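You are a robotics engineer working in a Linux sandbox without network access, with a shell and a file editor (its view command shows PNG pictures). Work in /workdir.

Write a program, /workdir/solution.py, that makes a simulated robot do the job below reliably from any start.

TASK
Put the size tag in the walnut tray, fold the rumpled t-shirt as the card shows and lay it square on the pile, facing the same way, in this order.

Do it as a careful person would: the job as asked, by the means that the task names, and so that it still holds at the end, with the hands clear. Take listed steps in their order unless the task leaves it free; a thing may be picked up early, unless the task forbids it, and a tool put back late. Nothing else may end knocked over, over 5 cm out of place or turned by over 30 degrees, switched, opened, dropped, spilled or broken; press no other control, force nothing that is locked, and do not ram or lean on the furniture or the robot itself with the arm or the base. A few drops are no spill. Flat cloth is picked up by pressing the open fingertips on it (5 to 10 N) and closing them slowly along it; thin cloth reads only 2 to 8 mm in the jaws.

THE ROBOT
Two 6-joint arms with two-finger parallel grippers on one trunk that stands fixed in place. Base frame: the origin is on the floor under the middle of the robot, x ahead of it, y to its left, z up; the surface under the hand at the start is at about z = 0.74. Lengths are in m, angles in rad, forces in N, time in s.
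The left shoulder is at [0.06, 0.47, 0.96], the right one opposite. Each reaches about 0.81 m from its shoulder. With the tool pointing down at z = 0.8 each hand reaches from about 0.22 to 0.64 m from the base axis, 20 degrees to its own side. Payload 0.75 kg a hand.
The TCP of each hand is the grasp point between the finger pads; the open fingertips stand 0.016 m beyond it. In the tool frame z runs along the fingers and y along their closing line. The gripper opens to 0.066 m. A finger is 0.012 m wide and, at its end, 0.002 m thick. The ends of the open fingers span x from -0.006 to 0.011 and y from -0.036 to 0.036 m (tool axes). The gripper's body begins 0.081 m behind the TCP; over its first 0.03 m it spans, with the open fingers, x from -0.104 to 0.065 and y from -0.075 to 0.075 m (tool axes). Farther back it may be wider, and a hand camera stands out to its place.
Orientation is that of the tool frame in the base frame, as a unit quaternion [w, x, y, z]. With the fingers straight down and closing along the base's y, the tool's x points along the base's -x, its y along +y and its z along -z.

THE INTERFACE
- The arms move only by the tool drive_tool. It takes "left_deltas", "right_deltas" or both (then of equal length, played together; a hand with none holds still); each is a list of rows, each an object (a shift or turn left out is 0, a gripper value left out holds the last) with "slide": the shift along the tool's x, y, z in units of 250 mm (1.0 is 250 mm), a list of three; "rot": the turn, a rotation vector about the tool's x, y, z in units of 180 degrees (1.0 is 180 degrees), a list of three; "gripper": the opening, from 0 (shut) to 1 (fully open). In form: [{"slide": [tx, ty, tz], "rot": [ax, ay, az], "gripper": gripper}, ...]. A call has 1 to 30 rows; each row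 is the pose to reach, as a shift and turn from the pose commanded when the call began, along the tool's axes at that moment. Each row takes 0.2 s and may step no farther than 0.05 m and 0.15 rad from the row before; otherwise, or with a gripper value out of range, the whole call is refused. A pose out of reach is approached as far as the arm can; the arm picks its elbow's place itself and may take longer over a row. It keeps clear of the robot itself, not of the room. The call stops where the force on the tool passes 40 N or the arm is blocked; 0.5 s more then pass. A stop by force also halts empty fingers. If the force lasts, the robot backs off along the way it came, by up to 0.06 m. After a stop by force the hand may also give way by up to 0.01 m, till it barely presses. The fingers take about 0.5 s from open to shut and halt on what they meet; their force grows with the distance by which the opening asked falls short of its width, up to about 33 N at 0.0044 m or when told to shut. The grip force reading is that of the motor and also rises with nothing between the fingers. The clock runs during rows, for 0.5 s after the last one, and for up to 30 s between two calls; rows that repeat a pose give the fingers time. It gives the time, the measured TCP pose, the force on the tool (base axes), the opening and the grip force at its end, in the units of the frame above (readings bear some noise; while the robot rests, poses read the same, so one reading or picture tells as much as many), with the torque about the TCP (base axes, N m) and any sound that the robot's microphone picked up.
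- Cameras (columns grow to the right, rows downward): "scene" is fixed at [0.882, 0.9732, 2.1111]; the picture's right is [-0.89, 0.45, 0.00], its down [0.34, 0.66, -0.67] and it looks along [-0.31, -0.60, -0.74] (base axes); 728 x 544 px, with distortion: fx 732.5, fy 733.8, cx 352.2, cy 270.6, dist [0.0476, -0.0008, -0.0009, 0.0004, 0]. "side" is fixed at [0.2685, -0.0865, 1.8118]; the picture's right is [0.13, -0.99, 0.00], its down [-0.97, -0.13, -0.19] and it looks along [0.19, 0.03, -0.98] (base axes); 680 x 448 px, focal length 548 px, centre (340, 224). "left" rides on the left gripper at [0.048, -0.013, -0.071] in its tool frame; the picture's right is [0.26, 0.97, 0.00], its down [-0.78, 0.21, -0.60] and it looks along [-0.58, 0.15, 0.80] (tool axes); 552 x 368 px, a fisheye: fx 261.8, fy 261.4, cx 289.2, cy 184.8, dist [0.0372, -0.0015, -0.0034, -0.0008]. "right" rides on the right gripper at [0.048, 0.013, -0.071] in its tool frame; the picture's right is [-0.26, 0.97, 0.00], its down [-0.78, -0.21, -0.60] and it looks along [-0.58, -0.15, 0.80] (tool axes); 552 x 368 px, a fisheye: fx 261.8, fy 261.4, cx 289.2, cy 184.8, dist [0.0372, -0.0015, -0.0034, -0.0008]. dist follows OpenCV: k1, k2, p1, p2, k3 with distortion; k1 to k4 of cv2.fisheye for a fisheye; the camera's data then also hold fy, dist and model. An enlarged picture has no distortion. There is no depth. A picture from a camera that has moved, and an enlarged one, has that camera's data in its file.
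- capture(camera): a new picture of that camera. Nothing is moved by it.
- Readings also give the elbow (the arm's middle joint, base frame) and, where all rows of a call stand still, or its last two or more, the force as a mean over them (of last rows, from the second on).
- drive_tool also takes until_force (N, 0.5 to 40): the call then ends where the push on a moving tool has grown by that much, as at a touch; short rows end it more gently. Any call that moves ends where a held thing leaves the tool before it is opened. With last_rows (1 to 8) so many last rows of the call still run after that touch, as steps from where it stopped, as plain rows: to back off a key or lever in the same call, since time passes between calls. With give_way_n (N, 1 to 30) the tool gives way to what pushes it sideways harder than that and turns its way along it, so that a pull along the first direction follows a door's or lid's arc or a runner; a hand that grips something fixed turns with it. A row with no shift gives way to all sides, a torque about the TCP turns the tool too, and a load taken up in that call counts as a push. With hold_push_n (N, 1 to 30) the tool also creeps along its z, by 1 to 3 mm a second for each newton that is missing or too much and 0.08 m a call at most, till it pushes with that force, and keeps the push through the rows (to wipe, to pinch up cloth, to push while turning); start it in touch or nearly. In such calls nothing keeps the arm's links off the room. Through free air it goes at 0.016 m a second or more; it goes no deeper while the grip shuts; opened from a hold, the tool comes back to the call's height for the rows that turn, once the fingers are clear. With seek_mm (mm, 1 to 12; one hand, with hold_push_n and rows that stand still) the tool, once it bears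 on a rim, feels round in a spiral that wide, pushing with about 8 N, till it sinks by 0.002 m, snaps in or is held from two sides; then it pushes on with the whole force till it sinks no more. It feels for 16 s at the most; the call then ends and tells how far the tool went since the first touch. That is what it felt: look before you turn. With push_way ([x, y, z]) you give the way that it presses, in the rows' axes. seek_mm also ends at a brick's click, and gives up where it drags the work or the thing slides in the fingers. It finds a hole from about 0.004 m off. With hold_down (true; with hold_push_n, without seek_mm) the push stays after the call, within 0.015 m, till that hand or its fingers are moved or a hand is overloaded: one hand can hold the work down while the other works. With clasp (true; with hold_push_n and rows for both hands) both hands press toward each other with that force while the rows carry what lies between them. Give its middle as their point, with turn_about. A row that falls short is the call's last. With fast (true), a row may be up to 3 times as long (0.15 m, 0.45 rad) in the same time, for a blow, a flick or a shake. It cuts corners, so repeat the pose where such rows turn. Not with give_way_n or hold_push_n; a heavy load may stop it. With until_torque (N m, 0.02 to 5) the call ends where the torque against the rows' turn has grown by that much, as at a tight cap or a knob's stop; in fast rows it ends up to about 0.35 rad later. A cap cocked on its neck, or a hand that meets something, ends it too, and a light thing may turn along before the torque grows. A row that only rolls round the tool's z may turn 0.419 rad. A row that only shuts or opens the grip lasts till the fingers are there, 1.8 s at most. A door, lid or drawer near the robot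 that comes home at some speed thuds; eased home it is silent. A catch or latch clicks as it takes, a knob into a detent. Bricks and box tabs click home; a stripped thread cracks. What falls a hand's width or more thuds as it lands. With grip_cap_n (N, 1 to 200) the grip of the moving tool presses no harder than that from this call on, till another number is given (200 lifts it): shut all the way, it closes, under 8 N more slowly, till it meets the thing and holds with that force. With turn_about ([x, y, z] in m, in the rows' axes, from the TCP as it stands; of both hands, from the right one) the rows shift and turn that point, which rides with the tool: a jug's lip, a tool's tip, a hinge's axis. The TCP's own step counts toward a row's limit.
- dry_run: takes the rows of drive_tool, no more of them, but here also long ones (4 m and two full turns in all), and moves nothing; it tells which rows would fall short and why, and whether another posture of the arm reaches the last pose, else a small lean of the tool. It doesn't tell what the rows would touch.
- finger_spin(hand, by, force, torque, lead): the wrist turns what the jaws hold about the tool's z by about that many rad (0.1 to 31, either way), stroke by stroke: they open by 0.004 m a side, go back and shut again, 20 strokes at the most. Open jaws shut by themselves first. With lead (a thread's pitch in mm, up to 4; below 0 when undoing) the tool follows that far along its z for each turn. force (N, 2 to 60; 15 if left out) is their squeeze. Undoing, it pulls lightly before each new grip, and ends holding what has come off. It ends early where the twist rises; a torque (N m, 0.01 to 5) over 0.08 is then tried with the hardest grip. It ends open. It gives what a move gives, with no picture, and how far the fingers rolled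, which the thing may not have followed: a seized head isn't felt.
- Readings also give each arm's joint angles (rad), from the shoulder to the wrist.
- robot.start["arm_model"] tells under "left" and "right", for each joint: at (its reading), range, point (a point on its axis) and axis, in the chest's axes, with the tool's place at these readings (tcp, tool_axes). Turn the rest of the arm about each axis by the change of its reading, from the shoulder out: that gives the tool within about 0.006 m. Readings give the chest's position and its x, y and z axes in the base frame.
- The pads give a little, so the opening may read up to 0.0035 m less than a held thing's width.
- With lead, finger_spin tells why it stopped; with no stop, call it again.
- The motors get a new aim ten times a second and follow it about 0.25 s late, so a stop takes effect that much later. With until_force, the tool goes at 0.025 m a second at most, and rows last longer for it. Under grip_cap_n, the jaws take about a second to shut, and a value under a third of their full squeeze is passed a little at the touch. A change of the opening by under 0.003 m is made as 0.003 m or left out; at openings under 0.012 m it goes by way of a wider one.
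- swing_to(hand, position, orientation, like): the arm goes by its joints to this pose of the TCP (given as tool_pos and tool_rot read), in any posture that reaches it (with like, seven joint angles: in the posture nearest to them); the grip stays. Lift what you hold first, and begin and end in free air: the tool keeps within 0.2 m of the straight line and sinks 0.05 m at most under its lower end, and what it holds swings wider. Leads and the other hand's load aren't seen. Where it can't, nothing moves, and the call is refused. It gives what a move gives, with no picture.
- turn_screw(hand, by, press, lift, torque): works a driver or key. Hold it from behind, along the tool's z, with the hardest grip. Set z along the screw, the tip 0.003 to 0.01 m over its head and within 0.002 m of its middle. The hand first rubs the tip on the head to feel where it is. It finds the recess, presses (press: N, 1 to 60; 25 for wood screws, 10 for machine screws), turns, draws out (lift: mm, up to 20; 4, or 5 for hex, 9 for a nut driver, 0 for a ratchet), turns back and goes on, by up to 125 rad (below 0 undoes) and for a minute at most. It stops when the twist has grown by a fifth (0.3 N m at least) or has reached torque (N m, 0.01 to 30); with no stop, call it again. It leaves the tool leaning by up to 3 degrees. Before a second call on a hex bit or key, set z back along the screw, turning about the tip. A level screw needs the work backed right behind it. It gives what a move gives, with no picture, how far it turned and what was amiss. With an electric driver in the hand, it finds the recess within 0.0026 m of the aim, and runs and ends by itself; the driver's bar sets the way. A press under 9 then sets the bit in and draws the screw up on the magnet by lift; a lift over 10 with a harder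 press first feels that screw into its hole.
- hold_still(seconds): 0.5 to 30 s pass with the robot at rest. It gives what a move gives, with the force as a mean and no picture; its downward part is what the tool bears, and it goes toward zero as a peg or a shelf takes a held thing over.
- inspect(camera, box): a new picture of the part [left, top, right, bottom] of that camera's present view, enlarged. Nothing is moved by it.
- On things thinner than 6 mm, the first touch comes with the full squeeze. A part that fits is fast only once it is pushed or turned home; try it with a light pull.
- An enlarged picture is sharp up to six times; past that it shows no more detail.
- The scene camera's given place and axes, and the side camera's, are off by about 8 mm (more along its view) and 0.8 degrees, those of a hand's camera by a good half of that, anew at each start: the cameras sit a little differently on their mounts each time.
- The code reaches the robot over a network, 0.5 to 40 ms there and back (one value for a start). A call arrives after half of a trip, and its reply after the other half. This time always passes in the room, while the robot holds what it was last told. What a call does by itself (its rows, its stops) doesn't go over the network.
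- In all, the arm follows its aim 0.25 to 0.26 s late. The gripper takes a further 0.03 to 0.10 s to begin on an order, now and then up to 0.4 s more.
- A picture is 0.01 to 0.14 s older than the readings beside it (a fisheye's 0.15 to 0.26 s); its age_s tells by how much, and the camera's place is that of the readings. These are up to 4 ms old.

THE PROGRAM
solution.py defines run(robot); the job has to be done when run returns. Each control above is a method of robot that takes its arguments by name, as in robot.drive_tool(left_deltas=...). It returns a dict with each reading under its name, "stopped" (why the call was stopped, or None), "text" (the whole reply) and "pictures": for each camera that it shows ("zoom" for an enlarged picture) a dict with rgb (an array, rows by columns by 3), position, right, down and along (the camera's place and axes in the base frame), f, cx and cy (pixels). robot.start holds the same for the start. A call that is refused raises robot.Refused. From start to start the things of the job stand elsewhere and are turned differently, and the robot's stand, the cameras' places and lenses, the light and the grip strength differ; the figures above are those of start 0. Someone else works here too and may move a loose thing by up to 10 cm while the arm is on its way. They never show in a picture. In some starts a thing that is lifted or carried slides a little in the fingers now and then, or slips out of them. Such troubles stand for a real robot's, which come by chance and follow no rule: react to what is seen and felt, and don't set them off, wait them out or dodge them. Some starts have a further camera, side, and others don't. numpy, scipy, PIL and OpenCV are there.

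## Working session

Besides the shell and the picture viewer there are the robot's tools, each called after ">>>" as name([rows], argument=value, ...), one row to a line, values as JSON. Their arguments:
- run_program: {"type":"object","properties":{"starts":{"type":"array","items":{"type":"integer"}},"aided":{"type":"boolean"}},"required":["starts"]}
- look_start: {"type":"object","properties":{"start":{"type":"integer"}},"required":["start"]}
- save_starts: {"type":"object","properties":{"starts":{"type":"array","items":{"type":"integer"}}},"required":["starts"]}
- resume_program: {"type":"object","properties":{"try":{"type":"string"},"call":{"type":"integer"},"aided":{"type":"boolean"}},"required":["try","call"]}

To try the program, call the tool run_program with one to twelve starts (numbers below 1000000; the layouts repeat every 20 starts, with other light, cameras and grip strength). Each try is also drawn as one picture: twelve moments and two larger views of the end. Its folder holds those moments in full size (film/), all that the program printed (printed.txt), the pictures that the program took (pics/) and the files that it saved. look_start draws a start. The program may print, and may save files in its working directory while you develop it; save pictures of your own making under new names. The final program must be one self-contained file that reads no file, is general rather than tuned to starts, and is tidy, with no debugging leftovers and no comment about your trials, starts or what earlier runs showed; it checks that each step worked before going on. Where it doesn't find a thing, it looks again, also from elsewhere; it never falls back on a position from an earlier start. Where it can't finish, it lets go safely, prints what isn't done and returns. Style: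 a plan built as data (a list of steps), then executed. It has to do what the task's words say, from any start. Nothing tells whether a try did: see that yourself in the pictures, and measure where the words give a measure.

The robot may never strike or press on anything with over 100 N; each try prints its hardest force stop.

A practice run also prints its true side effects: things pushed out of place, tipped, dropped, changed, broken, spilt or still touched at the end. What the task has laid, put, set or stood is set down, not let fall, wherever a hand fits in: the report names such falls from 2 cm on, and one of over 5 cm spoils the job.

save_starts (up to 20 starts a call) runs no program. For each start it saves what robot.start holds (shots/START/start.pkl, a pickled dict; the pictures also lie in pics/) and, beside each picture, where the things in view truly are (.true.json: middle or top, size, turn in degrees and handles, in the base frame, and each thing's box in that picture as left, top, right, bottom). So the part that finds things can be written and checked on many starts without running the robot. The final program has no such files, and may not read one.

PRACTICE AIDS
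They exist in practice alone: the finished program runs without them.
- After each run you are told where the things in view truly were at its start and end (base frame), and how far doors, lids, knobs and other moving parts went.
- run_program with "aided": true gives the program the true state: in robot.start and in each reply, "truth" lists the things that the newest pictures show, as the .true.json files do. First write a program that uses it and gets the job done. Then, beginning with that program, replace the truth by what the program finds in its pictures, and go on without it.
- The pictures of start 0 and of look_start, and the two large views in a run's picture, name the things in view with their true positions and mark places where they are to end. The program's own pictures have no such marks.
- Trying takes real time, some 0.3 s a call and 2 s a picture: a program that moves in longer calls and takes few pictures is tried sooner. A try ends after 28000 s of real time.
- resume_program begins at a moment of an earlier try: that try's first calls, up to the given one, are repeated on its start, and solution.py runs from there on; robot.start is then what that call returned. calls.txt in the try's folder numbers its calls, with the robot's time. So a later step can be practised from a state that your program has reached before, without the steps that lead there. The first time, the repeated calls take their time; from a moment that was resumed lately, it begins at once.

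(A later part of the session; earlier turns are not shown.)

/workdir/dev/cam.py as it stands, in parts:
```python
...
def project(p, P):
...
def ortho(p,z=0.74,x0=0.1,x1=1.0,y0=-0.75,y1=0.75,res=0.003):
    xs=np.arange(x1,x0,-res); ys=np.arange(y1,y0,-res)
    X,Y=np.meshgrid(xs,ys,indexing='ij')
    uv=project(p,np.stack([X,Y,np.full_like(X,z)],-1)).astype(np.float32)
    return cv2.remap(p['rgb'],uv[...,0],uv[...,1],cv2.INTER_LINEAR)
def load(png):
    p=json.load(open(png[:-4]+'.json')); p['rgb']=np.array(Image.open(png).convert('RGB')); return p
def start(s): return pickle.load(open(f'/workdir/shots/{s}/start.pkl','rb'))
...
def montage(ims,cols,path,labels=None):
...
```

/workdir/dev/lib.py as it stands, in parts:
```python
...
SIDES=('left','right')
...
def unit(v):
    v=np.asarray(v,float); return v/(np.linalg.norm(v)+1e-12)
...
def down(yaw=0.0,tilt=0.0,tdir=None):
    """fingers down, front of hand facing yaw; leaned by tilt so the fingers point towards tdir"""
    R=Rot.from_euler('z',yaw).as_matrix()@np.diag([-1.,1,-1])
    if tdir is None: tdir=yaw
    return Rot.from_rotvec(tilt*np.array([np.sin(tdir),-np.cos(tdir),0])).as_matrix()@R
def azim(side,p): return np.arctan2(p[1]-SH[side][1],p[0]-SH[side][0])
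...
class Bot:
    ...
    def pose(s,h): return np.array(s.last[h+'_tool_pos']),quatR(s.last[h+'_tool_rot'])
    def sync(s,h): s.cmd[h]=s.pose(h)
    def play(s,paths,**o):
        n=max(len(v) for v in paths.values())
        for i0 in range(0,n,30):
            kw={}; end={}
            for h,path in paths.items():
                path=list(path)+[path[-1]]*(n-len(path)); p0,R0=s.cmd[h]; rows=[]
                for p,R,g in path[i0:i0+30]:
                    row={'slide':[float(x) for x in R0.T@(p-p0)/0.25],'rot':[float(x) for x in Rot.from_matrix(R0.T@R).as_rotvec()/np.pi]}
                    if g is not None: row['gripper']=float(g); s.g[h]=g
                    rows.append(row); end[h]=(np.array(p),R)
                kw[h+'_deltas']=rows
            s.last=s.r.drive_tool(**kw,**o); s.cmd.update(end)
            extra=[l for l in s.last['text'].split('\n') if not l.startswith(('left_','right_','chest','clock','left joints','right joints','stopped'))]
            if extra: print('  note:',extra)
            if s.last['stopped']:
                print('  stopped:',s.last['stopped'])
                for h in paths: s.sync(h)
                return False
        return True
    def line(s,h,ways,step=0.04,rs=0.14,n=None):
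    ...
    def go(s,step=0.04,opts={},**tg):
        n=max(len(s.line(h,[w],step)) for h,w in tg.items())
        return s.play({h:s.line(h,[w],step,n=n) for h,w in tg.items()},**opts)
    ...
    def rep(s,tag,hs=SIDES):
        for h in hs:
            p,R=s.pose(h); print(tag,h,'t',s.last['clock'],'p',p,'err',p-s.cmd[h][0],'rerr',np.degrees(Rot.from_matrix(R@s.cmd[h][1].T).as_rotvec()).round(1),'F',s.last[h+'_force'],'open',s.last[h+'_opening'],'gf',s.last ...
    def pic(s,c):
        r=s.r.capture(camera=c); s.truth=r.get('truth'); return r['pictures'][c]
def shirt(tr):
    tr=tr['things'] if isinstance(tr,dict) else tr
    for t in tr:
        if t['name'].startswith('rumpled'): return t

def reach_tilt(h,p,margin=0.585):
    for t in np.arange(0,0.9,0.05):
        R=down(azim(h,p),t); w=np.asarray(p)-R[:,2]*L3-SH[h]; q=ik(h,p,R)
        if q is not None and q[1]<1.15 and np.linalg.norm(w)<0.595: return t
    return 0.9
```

View /workdir/v/a.png

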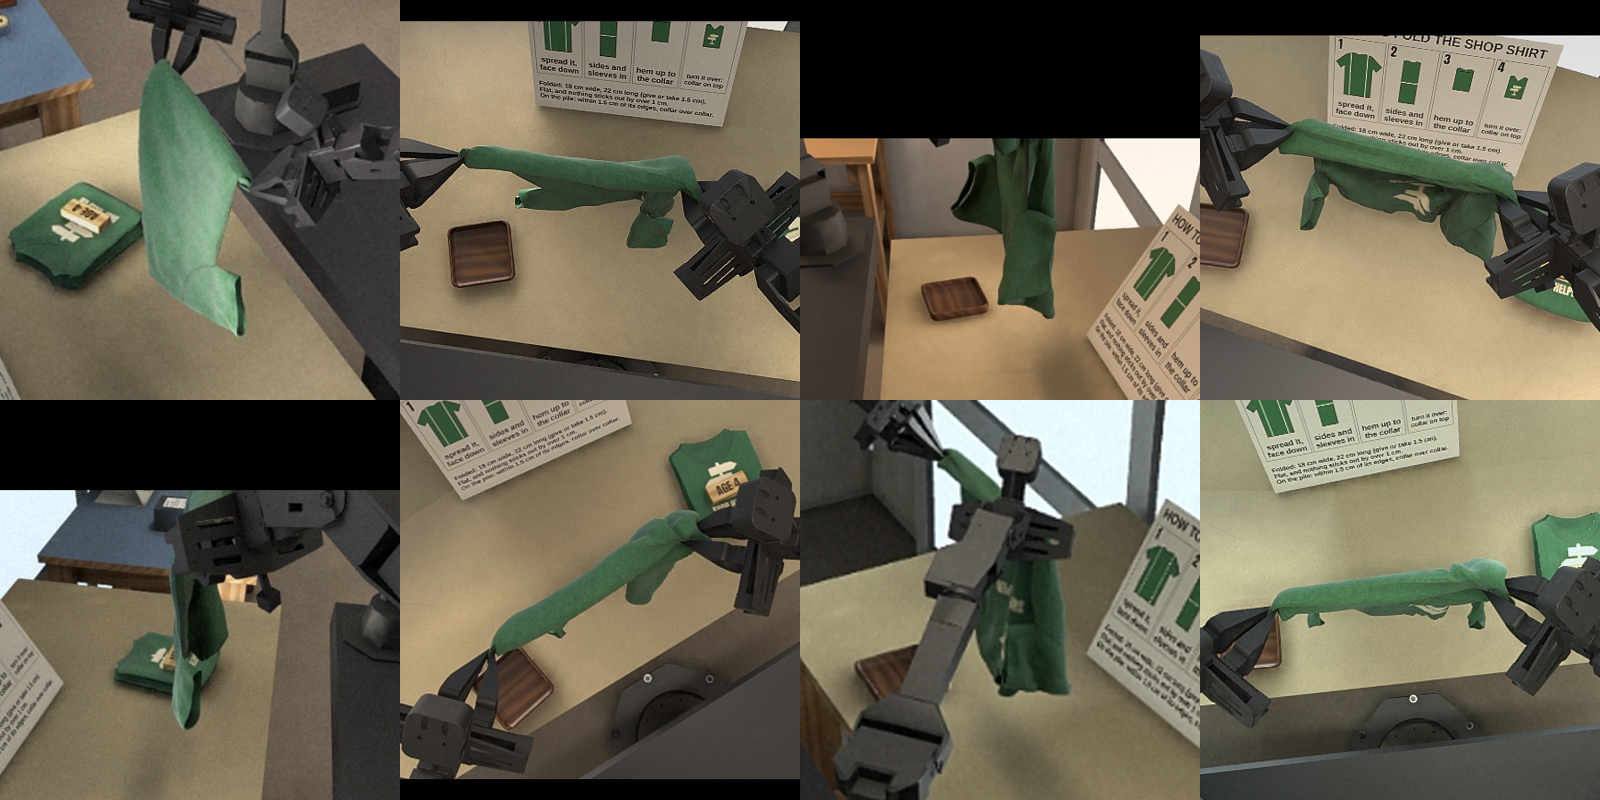

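```bash
cd /workdir/dev; python3 -c "
from cam import *
ims=[]
for s in [0,19]:
    for f in ['003_left','009_left','015_left','004_right','010_right','016_right']:
        ims.append(load(f'../runs/004_start{s}/pics/{f}.png')['rgb'])
montage(ims,3,'../v/a.png')
"
```

```text
Traceback (most recent call last):
  File "<string>", line 6, in <module>
    ims.append(load(f'../runs/004_start{s}/pics/{f}.png')['rgb'])
               ~~~~^^^^^^^^^^^^^^^^^^^^^^^^^^^^^^^^^^^^^^
  File "/workdir/dev/cam.py", line 24, in load
    p=json.load(open(png[:-4]+'.json')); p['rgb']=np.array(Image.open(png).convert('RGB')); return p
                ~~~~^^^^^^^^^^^^^^^^^^
FileNotFoundError: [Errno 2] No such file or directory: '../runs/004_start19/pics/009_left.json'
```

View /workdir/v/a.png

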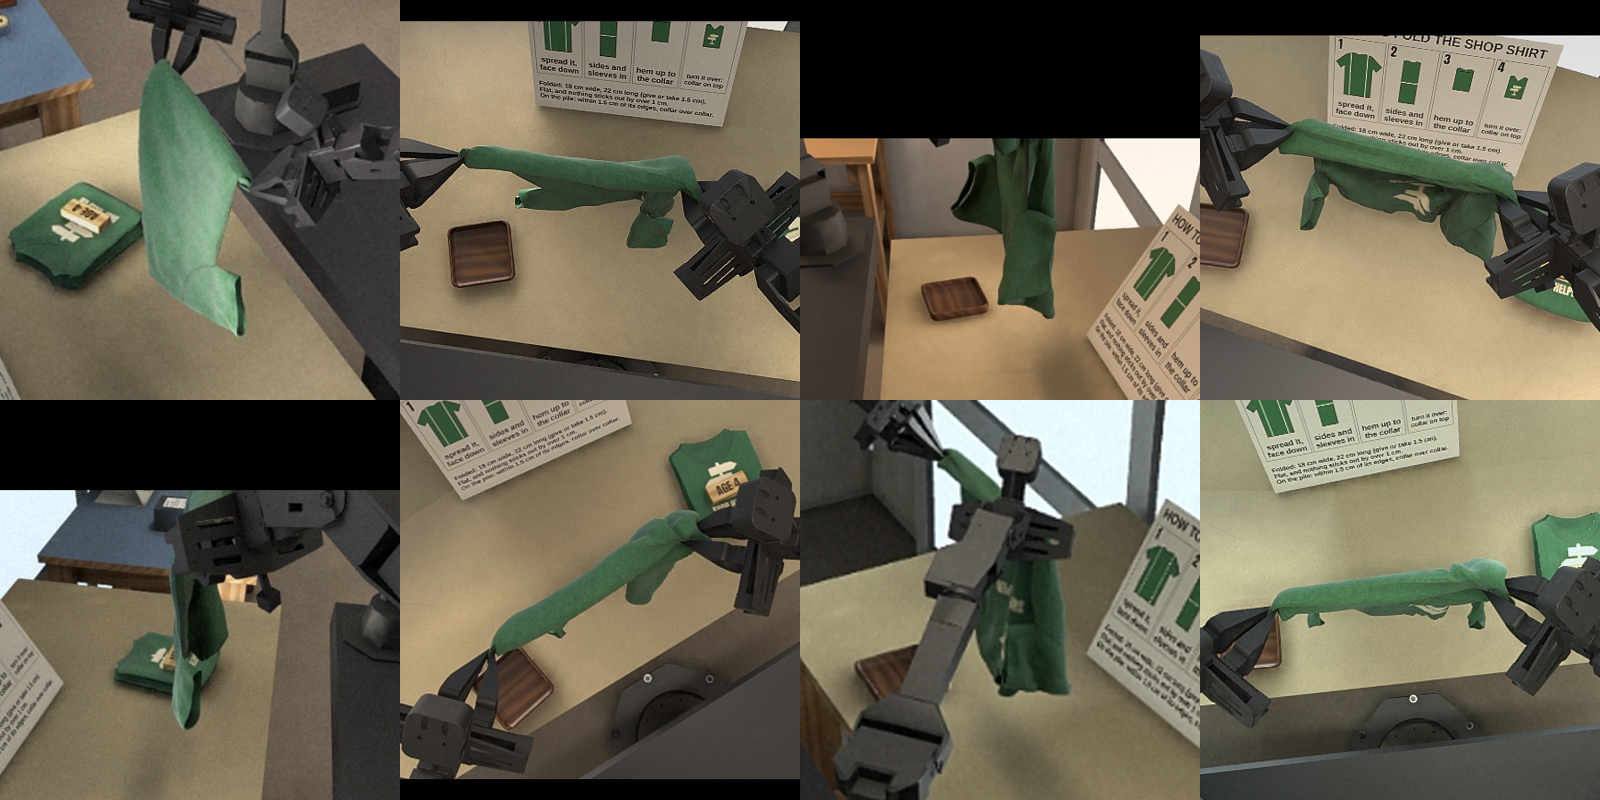

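```bash
cd /workdir/dev; cat >> cam.py <<'EOF'
def pics(run,cam='*'):
    return sorted(glob.glob(f'/workdir/runs/{run}/pics/*_{cam}.png'))
EOF
python3 -c "
from cam import *
ims=[]
for s in [0,19]:
    for c in ['left','right']:
      for f in pics(f'004_start{s}',c)[1:]:
        ims.append(load(f)['rgb'])
montage(ims,3,'../v/a.png')
"
```

```text
(no output)
```

View /workdir/v/a.png

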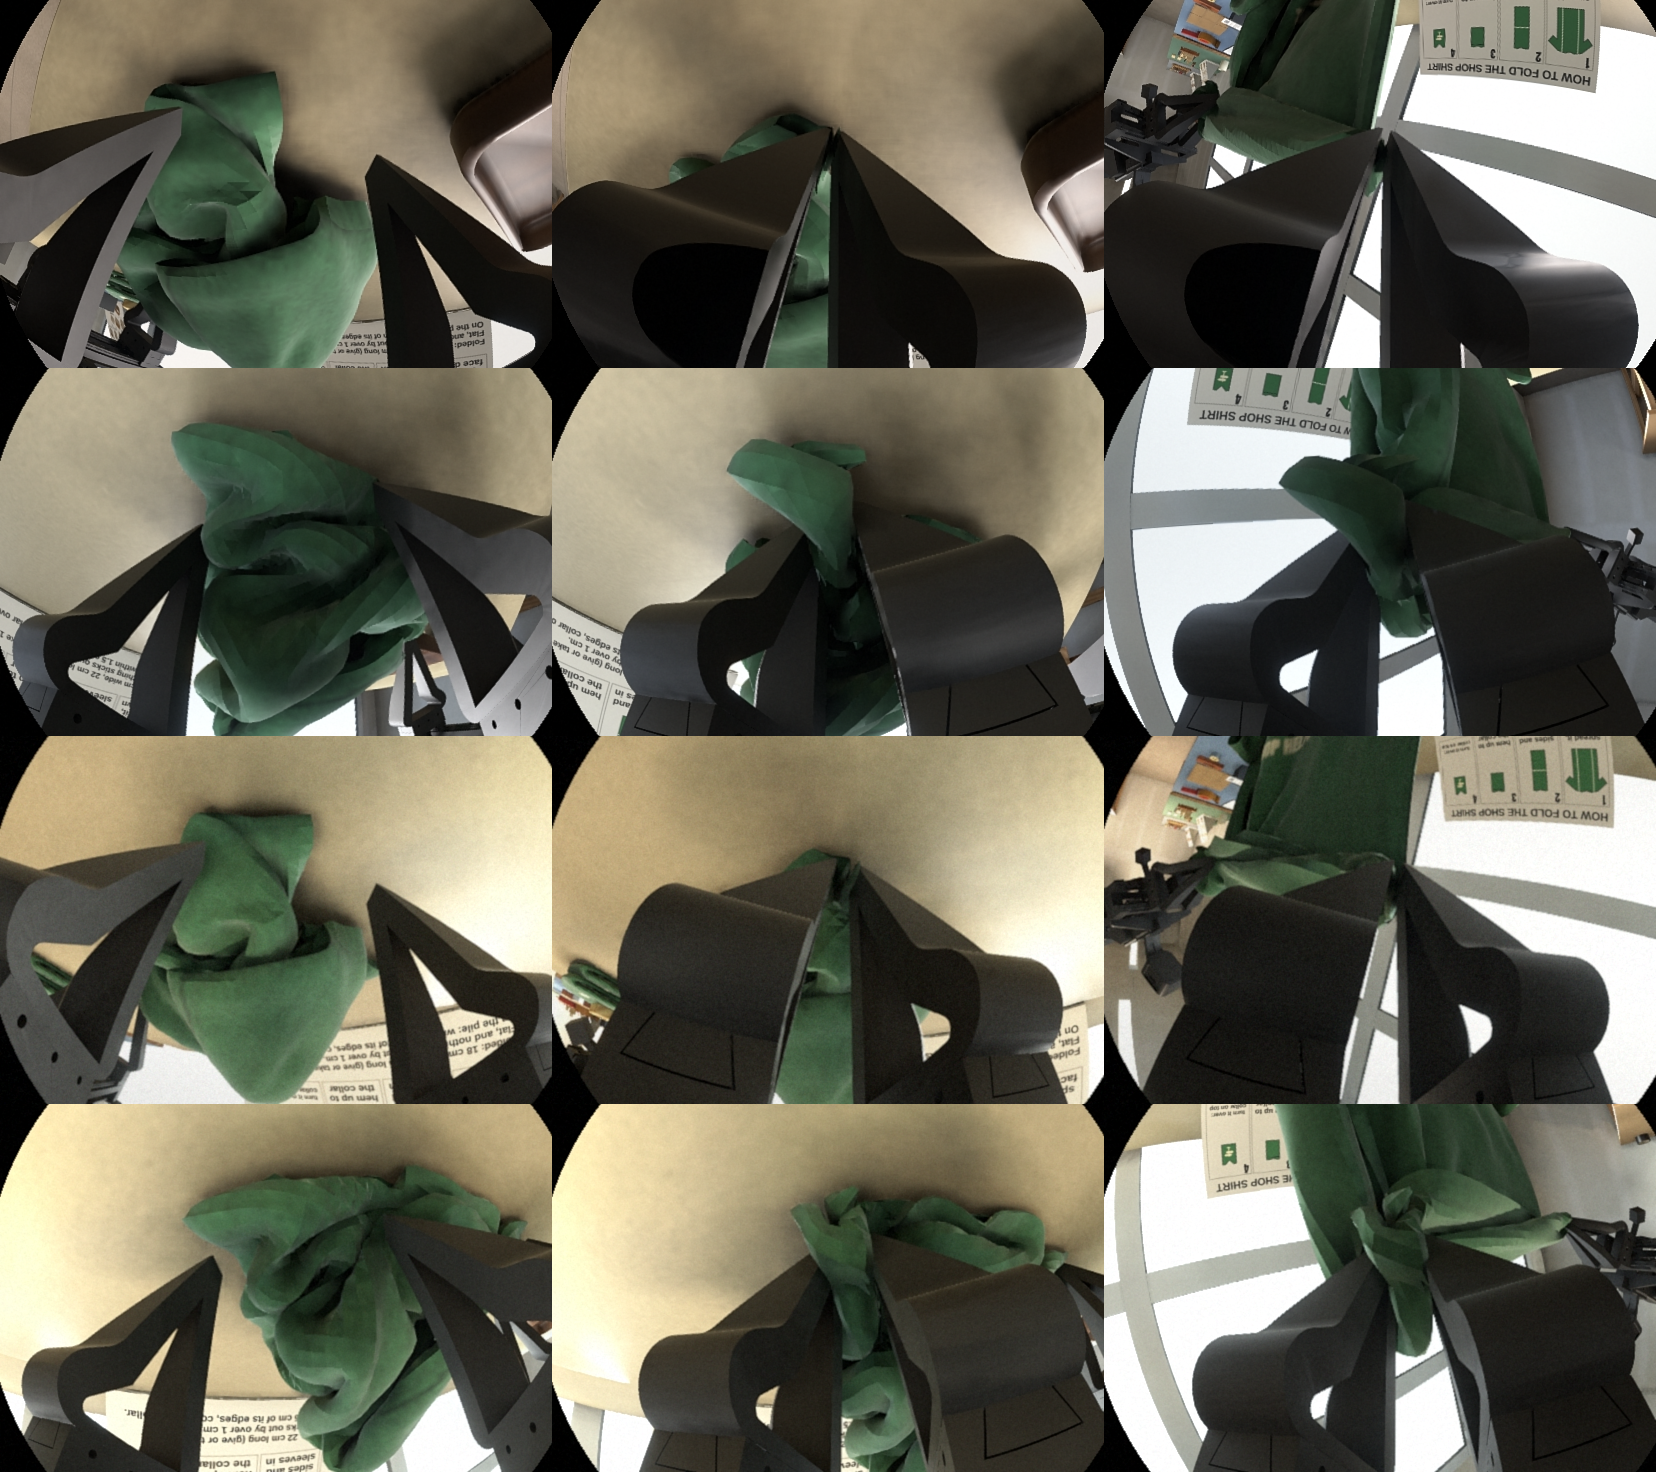

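```bash
cd /workdir/dev; cat >> lib.py <<'EOF'

import os, builtins, json
from PIL import Image
_log=None
def print(*a):
    global _log
    if _log is None: _log=open('log.txt','w')
    builtins.print(*a,file=_log); _log.flush()
def startno(): return int(os.getcwd().split('start')[-1].split('_')[0])
def savepic(p,name):
    os.makedirs('my',exist_ok=True)
    Image.fromarray(p['rgb']).save(f'my/{name}.png')
    json.dump({k:(v.tolist() if isinstance(v,np.ndarray) else v) for k,v in p.items() if k!='rgb'},open(f'my/{name}.json','w'))
ZT=0.74
def tipz(R): return ZT+0.016*abs(R[2,2])+0.006*np.hypot(R[0,2],R[1,2])
class Dev(Bot):
    n=0
    def shot(s,name,cams=('side',)):
        s.n+=1; t=None
        for c in cams:
            p=s.pic(c); savepic(p,f'{s.n:02d}_{name}_{c}'); t=shirt(s.truth) or t
        if t: print(name,'t',s.last['clock'],'own',t['own_corners'],'neck',t['neck'],'open',t['lies_open'],'top',t['top_z'])
        return t
    def resync(s,hs=SIDES):
        for h in hs: s.sync(h)
    def pinch(s,T,op=0.6,press=0.018,nclose=6,hover=0.06):
        """T: hand -> (xy, R)"""
        P={h:np.array([v[0][0],v[0][1],tipz(v[1])]) for h,v in T.items()}
        s.go(**{h:(P[h]+[0,0,hover],T[h][1],op) for h in T})
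        s.go(**{h:(P[h]+[0,0,0.012],T[h][1],op) for h in T},step=0.03)
        paths={}
        for h in T:
            e=(s.pose(h)[0]-s.cmd[h][0])*[1,1,0]; q=P[h]-e-[0,0,press]
            paths[h]=s.line(h,[(q,None,op)],n=3)
            paths[h]+=[(q-[0,0,0.0002*(i+1)],T[h][1],op*max(0,1-(i+1)/nclose)) for i in range(nclose+1)]
        s.play(paths); s.rep('pinch',T)
        return P
EOF
cat > ../solution.py <<'EOF'
import sys; sys.path.insert(0,'/workdir/dev')
from lib import *
def run(robot):
    b=Dev(robot); T0=time.time(); K=startno()
    t=shirt(robot.start['truth'])
    oc=np.array(t['own_corners']); c=np.array(t['centre'])
    h='left'; P=oc[1]+0.012*unit((c-oc[1])*[1,1,0]); R=down(azim(h,P),max(0.2,reach_tilt(h,P)))
    b.go(left=([P[0],P[1],0.9],R),right=([0.25,-0.42,1.05],down(1.0,0.95)))
    b.pinch({h:(P,R)})
    b.go(left=([P[0],P[1],0.95],R)); b.rep('lift',[h])
    H=np.array([0.42,0.0,1.38])
    b.go(left=(H,down(azim(h,H),1.35))); b.rep('up',[h]); robot.hold_still(seconds=1)
    b.shot('hang',('scene','side','right'))
    b.go(right=([0.25,-0.42,0.9],down(1.0,0.95))); b.shot('hang',('right',))
    b.go(left=([0.42,-0.08,1.33],down(azim(h,H),1.35)),right=([0.25,-0.42,1.05],down(1.0,0.95)))
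    b.go(left=([0.42,-0.03,1.2],down(-0.9,1.2)))
    b.go(left=([0.42,0.33,0.87],down(-0.9,0.5)))
    t=b.shot('laid',('scene','side','right'))
    print('end',time.time()-T0)
EOF
cat > show.py <<'EOF'
import sys
from cam import *
def mine(run,pat): return sorted(glob.glob(f'/workdir/runs/{run}/my/{pat}.png'))
def runs(n): return sorted([r.split('/')[-1] for r in glob.glob(f'/workdir/runs/{n}_*')],key=lambda r:int(r.split('start')[-1].split('_')[0]))
def crop(p,c,half,n=400):
    c=np.array(c,float); u=project(p,c[None])[0]; w=p['f']*half/np.linalg.norm(np.array(p['position'])-c); k=n/2/w
    return cv2.warpAffine(p['rgb'],np.array([[k,0,n/2-u[0]*k],[0,k,n/2-u[1]*k]]),(n,n),flags=cv2.INTER_CUBIC)
def top(p,res=0.002,x0=0.15,x1=0.8,y0=-0.35,y1=0.4,z=0.745): return ortho(p,z,x0,x1,y0,y1,res)
EOF
```

```text
(no output)
```

>>> run_program(starts=[0,7,8,9,10,19], aided=true)

```text
start 0: the program ran to its end; ended at 21 s after 18 calls; force stops 1, the hardest at 48 N; side effects: none; picture: runs/005_start0/film.png
truly, at the start (base frame, m): size tag middle [0.476, -0.416, 0.791], turned -61.0 degrees; walnut tray top [0.371, 0.249, 0.745], turned -74.0 degrees; rumpled green t-shirt middle [0.363, 0.039, 0.773], its own corners (two of the hem, then the upper outer ends) [[0.317, -0.043, 0.742], [0.282, 0.13, 0.745], [0.353, 0.107, 0.741], [0.368, 0.018, 0.741]], the middle of its top edge [0.375, 0.106, 0.742], 18% lying open; folded green t-shirt middle [0.501, -0.411, 0.771], turned -66.0 degrees; folded green t-shirt middle [0.508, -0.404, 0.75], turned -68.0 degrees; walnut tray middle [0.371, 0.249, 0.751], turned -74.0 degrees
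truly, at the end (base frame, m): size tag middle [0.476, -0.416, 0.791], turned -61.0 degrees; walnut tray top [0.371, 0.249, 0.745], turned -74.0 degrees; rumpled green t-shirt middle [0.363, 0.04, 0.773], its own corners (two of the hem, then the upper outer ends) [[0.317, -0.043, 0.742], [0.284, 0.132, 0.742], [0.353, 0.107, 0.741], [0.368, 0.018, 0.741]], the middle of its top edge [0.375, 0.106, 0.742], 18% lying open; walnut tray middle [0.371, 0.249, 0.751], turned -74.0 degrees; folded green t-shirt middle [0.501, -0.411, 0.771], turned -66.0 degrees; folded green t-shirt middle [0.508, -0.404, 0.75], turned -68.0 degrees

start 7: the program ran to its end; ended at 24 s after 18 calls; force stops 0; side effects: shirt is still touched; picture: runs/005_start7/film.png
truly, at the start (base frame, m): size tag middle [0.484, -0.407, 0.791], turned -59.0 degrees; walnut tray top [0.416, 0.365, 0.745], turned -57.0 degrees; rumpled green t-shirt middle [0.49, 0.068, 0.773], its own corners (two of the hem, then the upper outer ends) [[0.425, -0.001, 0.742], [0.433, 0.175, 0.745], [0.496, 0.136, 0.741], [0.489, 0.046, 0.741]], the middle of its top edge [0.518, 0.129, 0.742], 18% lying open; folded green t-shirt middle [0.509, -0.4, 0.771], turned -63.0 degrees; folded green t-shirt middle [0.515, -0.396, 0.75], turned -66.0 degrees; walnut tray middle [0.416, 0.365, 0.751], turned -57.0 degrees
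truly, at the end (base frame, m): size tag middle [0.484, -0.407, 0.791], turned -59.0 degrees; rumpled green t-shirt middle [0.448, 0.173, 0.77], its own corners (two of the hem, then the upper outer ends) [[0.393, 0.2, 0.742], [0.417, 0.398, 0.888], [0.463, 0.112, 0.756], [0.508, -0.033, 0.755]], the middle of its top edge [0.39, 0.076, 0.742], 33% lying open; walnut tray middle [0.416, 0.365, 0.751], turned -57.0 degrees; folded green t-shirt middle [0.509, -0.4, 0.771], turned -63.0 degrees; folded green t-shirt middle [0.515, -0.396, 0.75], turned -66.0 degrees

start 8: the program ran to its end; ended at 23 s after 18 calls; force stops 0; side effects: shirt is still touched; picture: runs/005_start8/film.png
truly, at the start (base frame, m): size tag middle [0.501, -0.35, 0.791], turned -86.0 degrees; walnut tray top [0.351, 0.353, 0.745], turned -79.0 degrees; rumpled green t-shirt middle [0.443, 0.085, 0.773], its own corners (two of the hem, then the upper outer ends) [[0.364, 0.033, 0.742], [0.412, 0.203, 0.745], [0.465, 0.15, 0.741], [0.437, 0.064, 0.741]], the middle of its top edge [0.484, 0.139, 0.742], 18% lying open; walnut tray middle [0.351, 0.353, 0.751], turned -79.0 degrees; folded green t-shirt middle [0.525, -0.356, 0.771], turned -91.0 degrees; folded green t-shirt middle [0.536, -0.354, 0.75], turned -94.0 degrees; folding card middle [0.743, 0.002, 0.873], turned -81.0 degrees
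truly, at the end (base frame, m): size tag middle [0.501, -0.35, 0.791], turned -86.0 degrees; walnut tray top [0.351, 0.353, 0.745], turned -79.0 degrees; rumpled green t-shirt middle [0.431, 0.167, 0.768], its own corners (two of the hem, then the upper outer ends) [[0.344, 0.183, 0.742], [0.413, 0.389, 0.885], [0.342, 0.129, 0.746], [0.528, -0.032, 0.747]], the middle of its top edge [0.391, 0.06, 0.742], 35% lying open; walnut tray middle [0.351, 0.353, 0.751], turned -79.0 degrees; folded green t-shirt middle [0.525, -0.356, 0.771], turned -91.0 degrees; folded green t-shirt middle [0.536, -0.354, 0.75], turned -94.0 degrees

start 9: the program ran to its end; ended at 23 s after 18 calls; force stops 0; side effects: shirt is still touched; picture: runs/005_start9/film.png
truly, at the start (base frame, m): size tag middle [0.524, -0.396, 0.791], turned -105.0 degrees; walnut tray top [0.559, 0.411, 0.745], turned -56.0 degrees; rumpled green t-shirt middle [0.578, 0.055, 0.773], its own corners (two of the hem, then the upper outer ends) [[0.523, -0.022, 0.742], [0.508, 0.155, 0.745], [0.576, 0.124, 0.741], [0.58, 0.034, 0.741]], the middle of its top edge [0.598, 0.12, 0.742], 18% lying open; folded green t-shirt middle [0.546, -0.409, 0.771], turned -110.0 degrees; folded green t-shirt middle [0.555, -0.406, 0.75], turned -113.0 degrees
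truly, at the end (base frame, m): size tag middle [0.524, -0.396, 0.791], turned -105.0 degrees; walnut tray top [0.559, 0.411, 0.745], turned -56.0 degrees; rumpled green t-shirt middle [0.419, 0.141, 0.767], its own corners (two of the hem, then the upper outer ends) [[0.351, 0.153, 0.741], [0.403, 0.381, 0.864], [0.357, 0.071, 0.774], [0.484, -0.056, 0.751]], the middle of its top edge [0.381, 0.021, 0.753], 32% lying open; walnut tray middle [0.559, 0.411, 0.751], turned -56.0 degrees; folded green t-shirt middle [0.546, -0.409, 0.771], turned -110.0 degrees; folded green t-shirt middle [0.555, -0.406, 0.75], turned -113.0 degrees

start 10: the program ran to its end; ended at 23 s after 18 calls; force stops 0; side effects: shirt is still touched; picture: runs/005_start10/film.png
truly, at the start (base frame, m): size tag middle [0.53, -0.365, 0.791], turned -96.0 degrees; walnut tray top [0.401, 0.24, 0.745], turned -79.0 degrees; rumpled green t-shirt middle [0.545, -0.029, 0.773], its own corners (two of the hem, then the upper outer ends) [[0.493, -0.108, 0.742], [0.47, 0.067, 0.745], [0.54, 0.039, 0.741], [0.548, -0.05, 0.741]], the middle of its top edge [0.562, 0.036, 0.742], 18% lying open; walnut tray middle [0.401, 0.24, 0.751], turned -79.0 degrees
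truly, at the end (base frame, m): size tag middle [0.53, -0.365, 0.791], turned -96.0 degrees; walnut tray top [0.401, 0.24, 0.745], turned -79.0 degrees; rumpled green t-shirt middle [0.401, 0.146, 0.772], its own corners (two of the hem, then the upper outer ends) [[0.469, 0.143, 0.751], [0.402, 0.391, 0.879], [0.466, 0.106, 0.741], [0.459, 0.012, 0.747]], the middle of its top edge [0.391, -0.017, 0.76], 35% lying open; walnut tray middle [0.401, 0.24, 0.751], turned -79.0 degrees; folded green t-shirt middle [0.553, -0.374, 0.771], turned -101.0 degrees; folded green t-shirt middle [0.563, -0.376, 0.75], turned -103.0 degrees

start 19: the program ran to its end; ended at 27 s after 18 calls; force stops 0; side effects: shirt is still touched; picture: runs/005_start19/film.png
truly, at the start (base frame, m): size tag middle [0.489, -0.399, 0.791], turned -88.0 degrees; walnut tray top [0.429, 0.316, 0.745], turned -91.0 degrees; rumpled green t-shirt middle [0.527, -0.002, 0.773], its own corners (two of the hem, then the upper outer ends) [[0.48, -0.084, 0.742], [0.447, 0.09, 0.745], [0.518, 0.066, 0.741], [0.531, -0.023, 0.741]], the middle of its top edge [0.54, 0.064, 0.742], 18% lying open; walnut tray middle [0.429, 0.316, 0.751], turned -91.0 degrees; folded green t-shirt middle [0.514, -0.405, 0.771], turned -92.0 degrees; folded green t-shirt middle [0.524, -0.404, 0.75], turned -95.0 degrees
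truly, at the end (base frame, m): size tag middle [0.489, -0.399, 0.791], turned -88.0 degrees; walnut tray top [0.429, 0.316, 0.745], turned -91.0 degrees; rumpled green t-shirt middle [0.406, 0.157, 0.77], its own corners (two of the hem, then the upper outer ends) [[0.511, 0.207, 0.754], [0.403, 0.396, 0.876], [0.476, 0.146, 0.741], [0.432, 0.053, 0.741]], the middle of its top edge [0.422, -0.003, 0.748], 35% lying open; walnut tray middle [0.429, 0.316, 0.751], turned -91.0 degrees; folded green t-shirt middle [0.514, -0.405, 0.771], turned -92.0 degrees; folded green t-shirt middle [0.524, -0.404, 0.75], turned -95.0 degrees
```

```bash
cd /workdir/dev; cat ../runs/005_start0/log.txt; grep -h -E "pinch|hang t|laid|note|stop" ../runs/005_start{7,8,9,10,19}/log.txt | cut -c1-220 | uniq -w 12; python3 -c "
from show import *
ims=[]
for r in runs('005'):
    ims+=[cv2.resize(load(f)['rgb'][:,60:480],(342,300)) for f in mine(r,'*hang_right')]+[crop(load(mine(r,'*hang_scene')[0]),[0.42,0,1.05],0.35,300)]+[top(load(mine(r,'*laid_side')[0]),0.0022)]
montage(ims,4,'../v/a.png')
"
```

```text
  note: ['stops so far: 1, the hardest at 48 N']
  stopped: stopped in row 4 (left hand): the force on the tool passed its limit at 48 N (the readings are from after the stop); the commanded pose is now the measured one
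pinch left t 6.3 p [0.2931 0.1197 0.7584] err [0. 0. 0.] rerr [0. 0. 0.] F [-0.4, 0.9, 1.1] open 0.0394 gf 0.1
  note: ['stops so far: 1, the hardest at 48 N']
lift left t 7.8 p [0.2879 0.1241 0.9404] err [-0.0021  0.0031 -0.0096] rerr [ 0.7  0.5 -0.1] F [0.9, 0.0, -3.0] open 0.0396 gf 0.0
  note: ['left hand out of reach, approached as far as the arm can: row 12 (row 12: the arm is stretched; short by 0.007 m and 0.017 rad)', 'stops so far: 1, the hardest at 48 N']
up left t 10.8 p [0.4155 0.0013 1.3713] err [-0.0045  0.0013 -0.0087] rerr [ 0.9  0.9 -0.5] F [-2.1, 2.5, -2.4] open 0.0396 gf 0.1
hang t 10.8 own [[0.317, -0.043, 0.742], [0.284, 0.132, 0.742], [0.353, 0.107, 0.741], [0.368, 0.018, 0.741]] neck [0.375, 0.106, 0.742] open 0.18 top 0.843
  note: ['stops so far: 1, the hardest at 48 N']
hang t 14.4 own [[0.317, -0.043, 0.742], [0.284, 0.132, 0.742], [0.353, 0.107, 0.741], [0.368, 0.018, 0.741]] neck [0.375, 0.106, 0.742] open 0.18 top 0.843
  note: ['left hand out of reach, approached as far as the arm can: row 2 (row 2: the arm is stretched; short by 0.012 m and 0.0 rad)', 'stops so far: 1, the hardest at 48 N']
  note: ['stops so far: 1, the hardest at 48 N']
  note: ['stops so far: 1, the hardest at 48 N']
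laid t 20.2 own [[0.317, -0.043, 0.742], [0.284, 0.132, 0.742], [0.353, 0.107, 0.741], [0.368, 0.018, 0.741]] neck [0.375, 0.106, 0.742] open 0.18 top 0.843
end 45.40573501586914
pinch left t 8.5 p [0.4436 0.1566 0.7566] err [ 0.0059 -0.011   0.0191] rerr [-1.8 -1.4  0.3] F [-3.2, 3.0, 19.9] open 0.0027 gf 31.7
  note: ['left hand out of reach, approached as far as the arm can: row 12 (row 12: the arm is stretched; short by 0.009 m and 0.017 rad)']
hang t 13.4 own [[0.385, -0.013, 1.111], [0.419, 0.001, 1.373], [0.462, -0.009, 1.043], [0.49, -0.035, 0.899]] neck [0.362, 0.024, 0.941] open 0.13 top 1.394
hang t 17.1 own [[0.387, 0.005, 1.107], [0.421, -0.002, 1.368], [0.451, -0.033, 1.037], [0.455, -0.066, 0.893]] neck [0.381, 0.047, 0.936] open 0.13 top 1.389
  note: ['left hand out of reach, approached as far as the arm can: row 2 (row 2: the arm is stretched; short by 0.013 m and 0.0 rad)']
laid t 22.9 own [[0.393, 0.2, 0.742], [0.417, 0.398, 0.888], [0.463, 0.112, 0.756], [0.508, -0.033, 0.755]] neck [0.39, 0.076, 0.742] open 0.33 top 0.9
pinch left t 7.9 p [0.4194 0.1786 0.7601] err [ 0.0074 -0.0162  0.0226] rerr [-2.3 -2.2 -0.2] F [-2.9, 0.0, 22.2] open 0.0027 gf 24.4
  note: ['left hand out of reach, approached as far as the arm can: row 12 (row 12: the arm is stretched; short by 0.007 m and 0.017 rad)']
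hang t 12.8 own [[0.358, -0.035, 1.09], [0.426, 0.001, 1.36], [0.378, -0.072, 1.021], [0.509, -0.045, 0.871]] neck [0.401, 0.019, 0.913] open 0.14 top 1.374
hang t 16.4 own [[0.362, 0.008, 1.09], [0.426, 0.001, 1.361], [0.355, -0.031, 1.021], [0.479, -0.066, 0.87]] neck [0.41, 0.022, 0.913] open 0.12 top 1.375
  note: ['left hand out of reach, approached as far as the arm can: row 2 (row 2: the arm is stretched; short by 0.013 m and 0.0 rad)']
laid t 22.2 own [[0.344, 0.183, 0.742], [0.413, 0.389, 0.885], [0.342, 0.129, 0.746], [0.528, -0.032, 0.747]] neck [0.391, 0.06, 0.742] open 0.35 top 0.894
pinch left t 8.6 p [0.5185 0.1348 0.7592] err [ 0.0056 -0.0136  0.0217] rerr [-2.  -1.5  0. ] F [-2.4, 0.6, 16.4] open 0.0029 gf 26.4
  note: ['left hand out of reach, approached as far as the arm can: row 12 (row 12: the arm is stretched; short by 0.02 m and 0.052 rad)']
hang t 13.3 own [[0.379, -0.017, 1.081], [0.433, -0.004, 1.347], [0.414, -0.074, 1.02], [0.459, -0.039, 0.869]] neck [0.399, 0.022, 0.913] open 0.11 top 1.366
hang t 16.8 own [[0.38, -0.034, 1.083], [0.433, -0.005, 1.348], [0.429, -0.08, 1.021], [0.472, -0.037, 0.87]] neck [0.396, 0.006, 0.913] open 0.11 top 1.367
  note: ['left hand out of reach, approached as far as the arm can: row 3 (row 3: the arm is stretched; short by 0.012 m and 0.0 rad)']
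laid t 22.7 own [[0.351, 0.153, 0.741], [0.403, 0.381, 0.864], [0.357, 0.071, 0.774], [0.484, -0.056, 0.751]] neck [0.381, 0.021, 0.753] open 0.32 top 0.878
pinch left t 8.0 p [0.4795 0.0468 0.7605] err [ 0.0029 -0.0119  0.023 ] rerr [-1.7 -1.4 -0.2] F [-3.2, 1.1, 16.7] open 0.0027 gf 22.2
  note: ['left hand out of reach, approached as far as the arm can: row 11 (row 11: the arm is stretched; short by 0.012 m and 0.017 rad)']
hang t 12.5 own [[0.469, -0.055, 1.069], [0.431, -0.001, 1.338], [0.501, 0.01, 1.015], [0.437, 0.042, 0.862]] neck [0.431, -0.067, 0.909] open 0.12 top 1.362
hang t 16.1 own [[0.474, -0.066, 1.058], [0.435, -0.007, 1.328], [0.51, -0.003, 1.005], [0.452, 0.029, 0.85]] neck [0.442, -0.079, 0.899] open 0.12 top 1.351
  note: ['left hand out of reach, approached as far as the arm can: row 2 (row 2: the arm is stretched; short by 0.012 m and 0.0 rad)']
laid t 22.0 own [[0.469, 0.143, 0.751], [0.402, 0.391, 0.879], [0.466, 0.106, 0.741], [0.459, 0.012, 0.747]] neck [0.391, -0.017, 0.76] open 0.35 top 0.886
pinch left t 12.4 p [0.4574 0.0685 0.7605] err [ 0.0037 -0.015   0.023 ] rerr [-2.3 -1.7 -0.4] F [-1.0, -1.0, 19.0] open 0.0045 gf 6.4
  note: ['left hand out of reach, approached as far as the arm can: row 11 (row 11: the arm is stretched; short by 0.011 m and 0.017 rad)']
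hang t 16.9 own [[0.497, 0.002, 1.081], [0.422, -0.003, 1.35], [0.469, 0.041, 1.028], [0.39, 0.025, 0.879]] neck [0.47, -0.037, 0.922] open 0.12 top 1.374
hang t 20.5 own [[0.492, -0.046, 1.084], [0.422, -0.003, 1.35], [0.498, 0.002, 1.028], [0.434, 0.04, 0.879]] neck [0.438, -0.06, 0.921] open 0.12 top 1.375
  note: ['left hand out of reach, approached as far as the arm can: row 2 (row 2: the arm is stretched; short by 0.012 m and 0.0 rad)']
laid t 26.4 own [[0.511, 0.207, 0.754], [0.403, 0.396, 0.876], [0.476, 0.146, 0.741], [0.432, 0.053, 0.741]] neck [0.422, -0.003, 0.748] open 0.35 top 0.888
```

View /workdir/v/a.png

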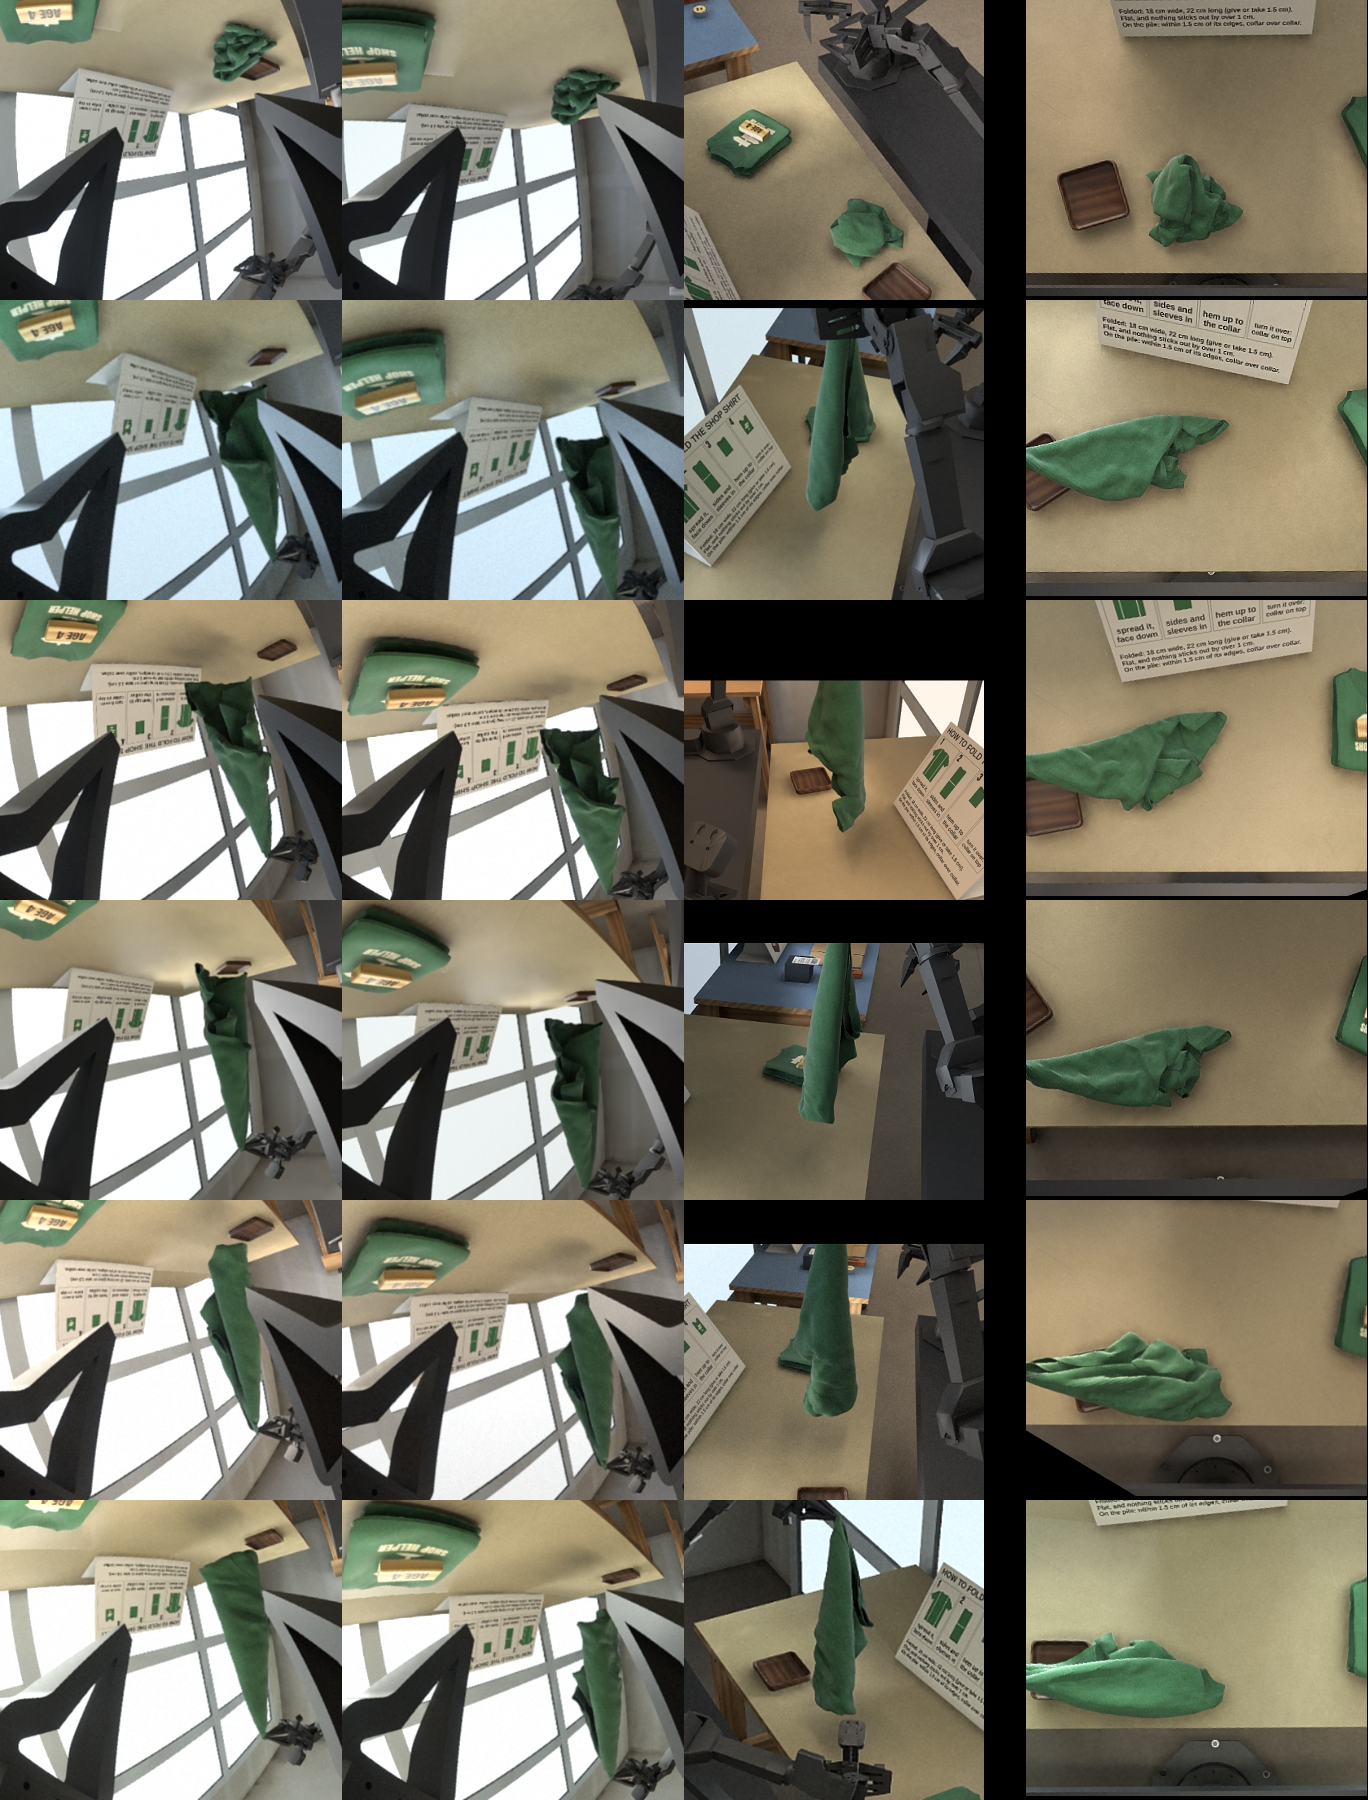

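```bash
cd /workdir/dev; python3 - <<'EOF'
s=open('lib.py').read()
i=s.index('    def pinch(')
s=s[:i]+'''    def pinch(s,T,op=0.6,press=0.007,close=(0.5,0),hover=0.05):
        """T: hand -> (xy, R)"""
        P={h:np.array([v[0][0],v[0][1],tipz(v[1])]) for h,v in T.items()}
        n=max(len(s.line(h,[(P[h]+[0,0,hover],T[h][1],op)])) for h in T)
        s.play({h:s.line(h,[(P[h]+[0,0,hover],T[h][1],op)],n=n)+s.line_from(P[h]+[0,0,hover],P[h]+[0,0,0.008],T[h][1],op,2) for h in T})
        paths={}
        for h in T:
            e=(s.pose(h)[0]-s.cmd[h][0])*[1,1,0]; q=P[h]-e-[0,0,press]
            paths[h]=s.line(h,[(q,None,op)],n=3)
        s.play(paths); s.rep('press',T)
        s.play({h:[(*s.cmd[h],op*g) for g in close] for h in T}); s.rep('pinch',T)
        return P
    def line_from(s,a,b,R,g,n): return [(a+(b-a)*(i+1)/n,R,g) for i in range(n)]
    def ways(s,W,step=0.04,**o):
        """W: hand -> list of waypoints, played in step"""
        paths={h:[] for h in W}; keep=dict(s.cmd)
        for k in range(len(next(iter(W.values())))):
            n=max(len(s.line(h,[W[h][k]],step)) for h in W)
            for h in W:
                seg=s.line(h,[W[h][k]],step,n=n); paths[h]+=seg; s.cmd[h]=seg[-1][:2]
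        s.cmd=keep
        return s.play(paths,**o)
def nat(h,p,lo=0.15): return down(azim(h,p),max(lo,reach_tilt(h,p)))
def unfold(b,t,hA='left',xh=0.24,y0=0.0,w=0.135):
    hB='right' if hA=='left' else 'left'; sg=1 if hA=='left' else -1
    oc=np.array(t['own_corners']); c=np.array(t['centre'])
    P=oc[1]+0.012*unit((c-oc[1])*[1,1,0]); P[2]=0.756; R=nat(hA,P)
    b.go(**{hA:([P[0],P[1],0.9],R),hB:([0.3,-0.35*sg,1.05],down(0.6*sg,0.3))})
    b.pinch({hA:(P,R)})
    H=np.array([0.40,-0.0*sg,1.31])
    b.ways({hA:[([P[0],P[1],0.95],R),(H,down(azim(hA,H),1.3)),([0.40,-0.04*sg,1.24],down(azim(hA,H),1.25)),([0.40,0.0*sg,1.1],down(-0.9*sg,0.9)),([0.40,0.24*sg,0.87],down(-0.7*sg,0.3))]})
    t=b.shot('cone'); oc=np.array(t['own_corners'])
    P=oc[0]+0.012*unit((np.array(t['centre'])-oc[0])*[1,1,0]); P[2]=0.756; R=nat(hB,P)
    b.go(**{hB:([P[0],P[1],0.9],R)})
    b.pinch({hB:(P,R)})
    b.go(**{hB:([P[0],P[1],0.87],R)})
    S={'left':1,'right':-1}
    b.ways({h:[([0.42,y0+S[h]*w*0.9,1.0],down(-0.7*S[h],0.5)),([0.45,y0+S[h]*w,1.25],down(-0.7*S[h],1.1))] for h in SIDES}); b.rep('hang2')
    t=b.shot('hang2',('side','scene'))
    b.ways({h:[([xh+0.38,y0+S[h]*w,1.22],down(-0.5*S[h],1.15)),([xh+0.38,y0+S[h]*w,1.15],down(-0.5*S[h],1.05)),([xh+0.3,y0+S[h]*w,1.02],down(-0.6*S[h],0.7)),([xh+0.08,y0+S[h]*w,0.82],down(-0.9*S[h],0.2)),([xh,y0+S[h]*w,0.765],down(-1.0*S[h],0.15))] for h in SIDES}); b.rep('laid')
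    b.play({h:[(*b.cmd[h],0.5)] for h in SIDES})
    b.ways({h:[(b.cmd[h][0]+[-0.01,S[h]*0.02,0.08],None),([0.28,S[h]*0.42,1.05],down(0,0))] for h in SIDES})
    return b.shot('flat',('side','scene'))
'''
s=s.replace("'right joints','stopped'","'right joints','stopped','stops so far'")
open('lib.py','w').write(s)
EOF
cat > ../solution.py <<'EOF'
import sys; sys.path.insert(0,'/workdir/dev')
from lib import *
def run(robot):
    b=Dev(robot); T0=time.time(); K=startno()
    t=unfold(b,shirt(robot.start['truth']))
    r=robot.inspect(camera='side',box=[150,80,500,400]); savepic(r['pictures']['zoom'],'zoom')
    print('end',time.time()-T0)
EOF
```

```text
(no output)
```

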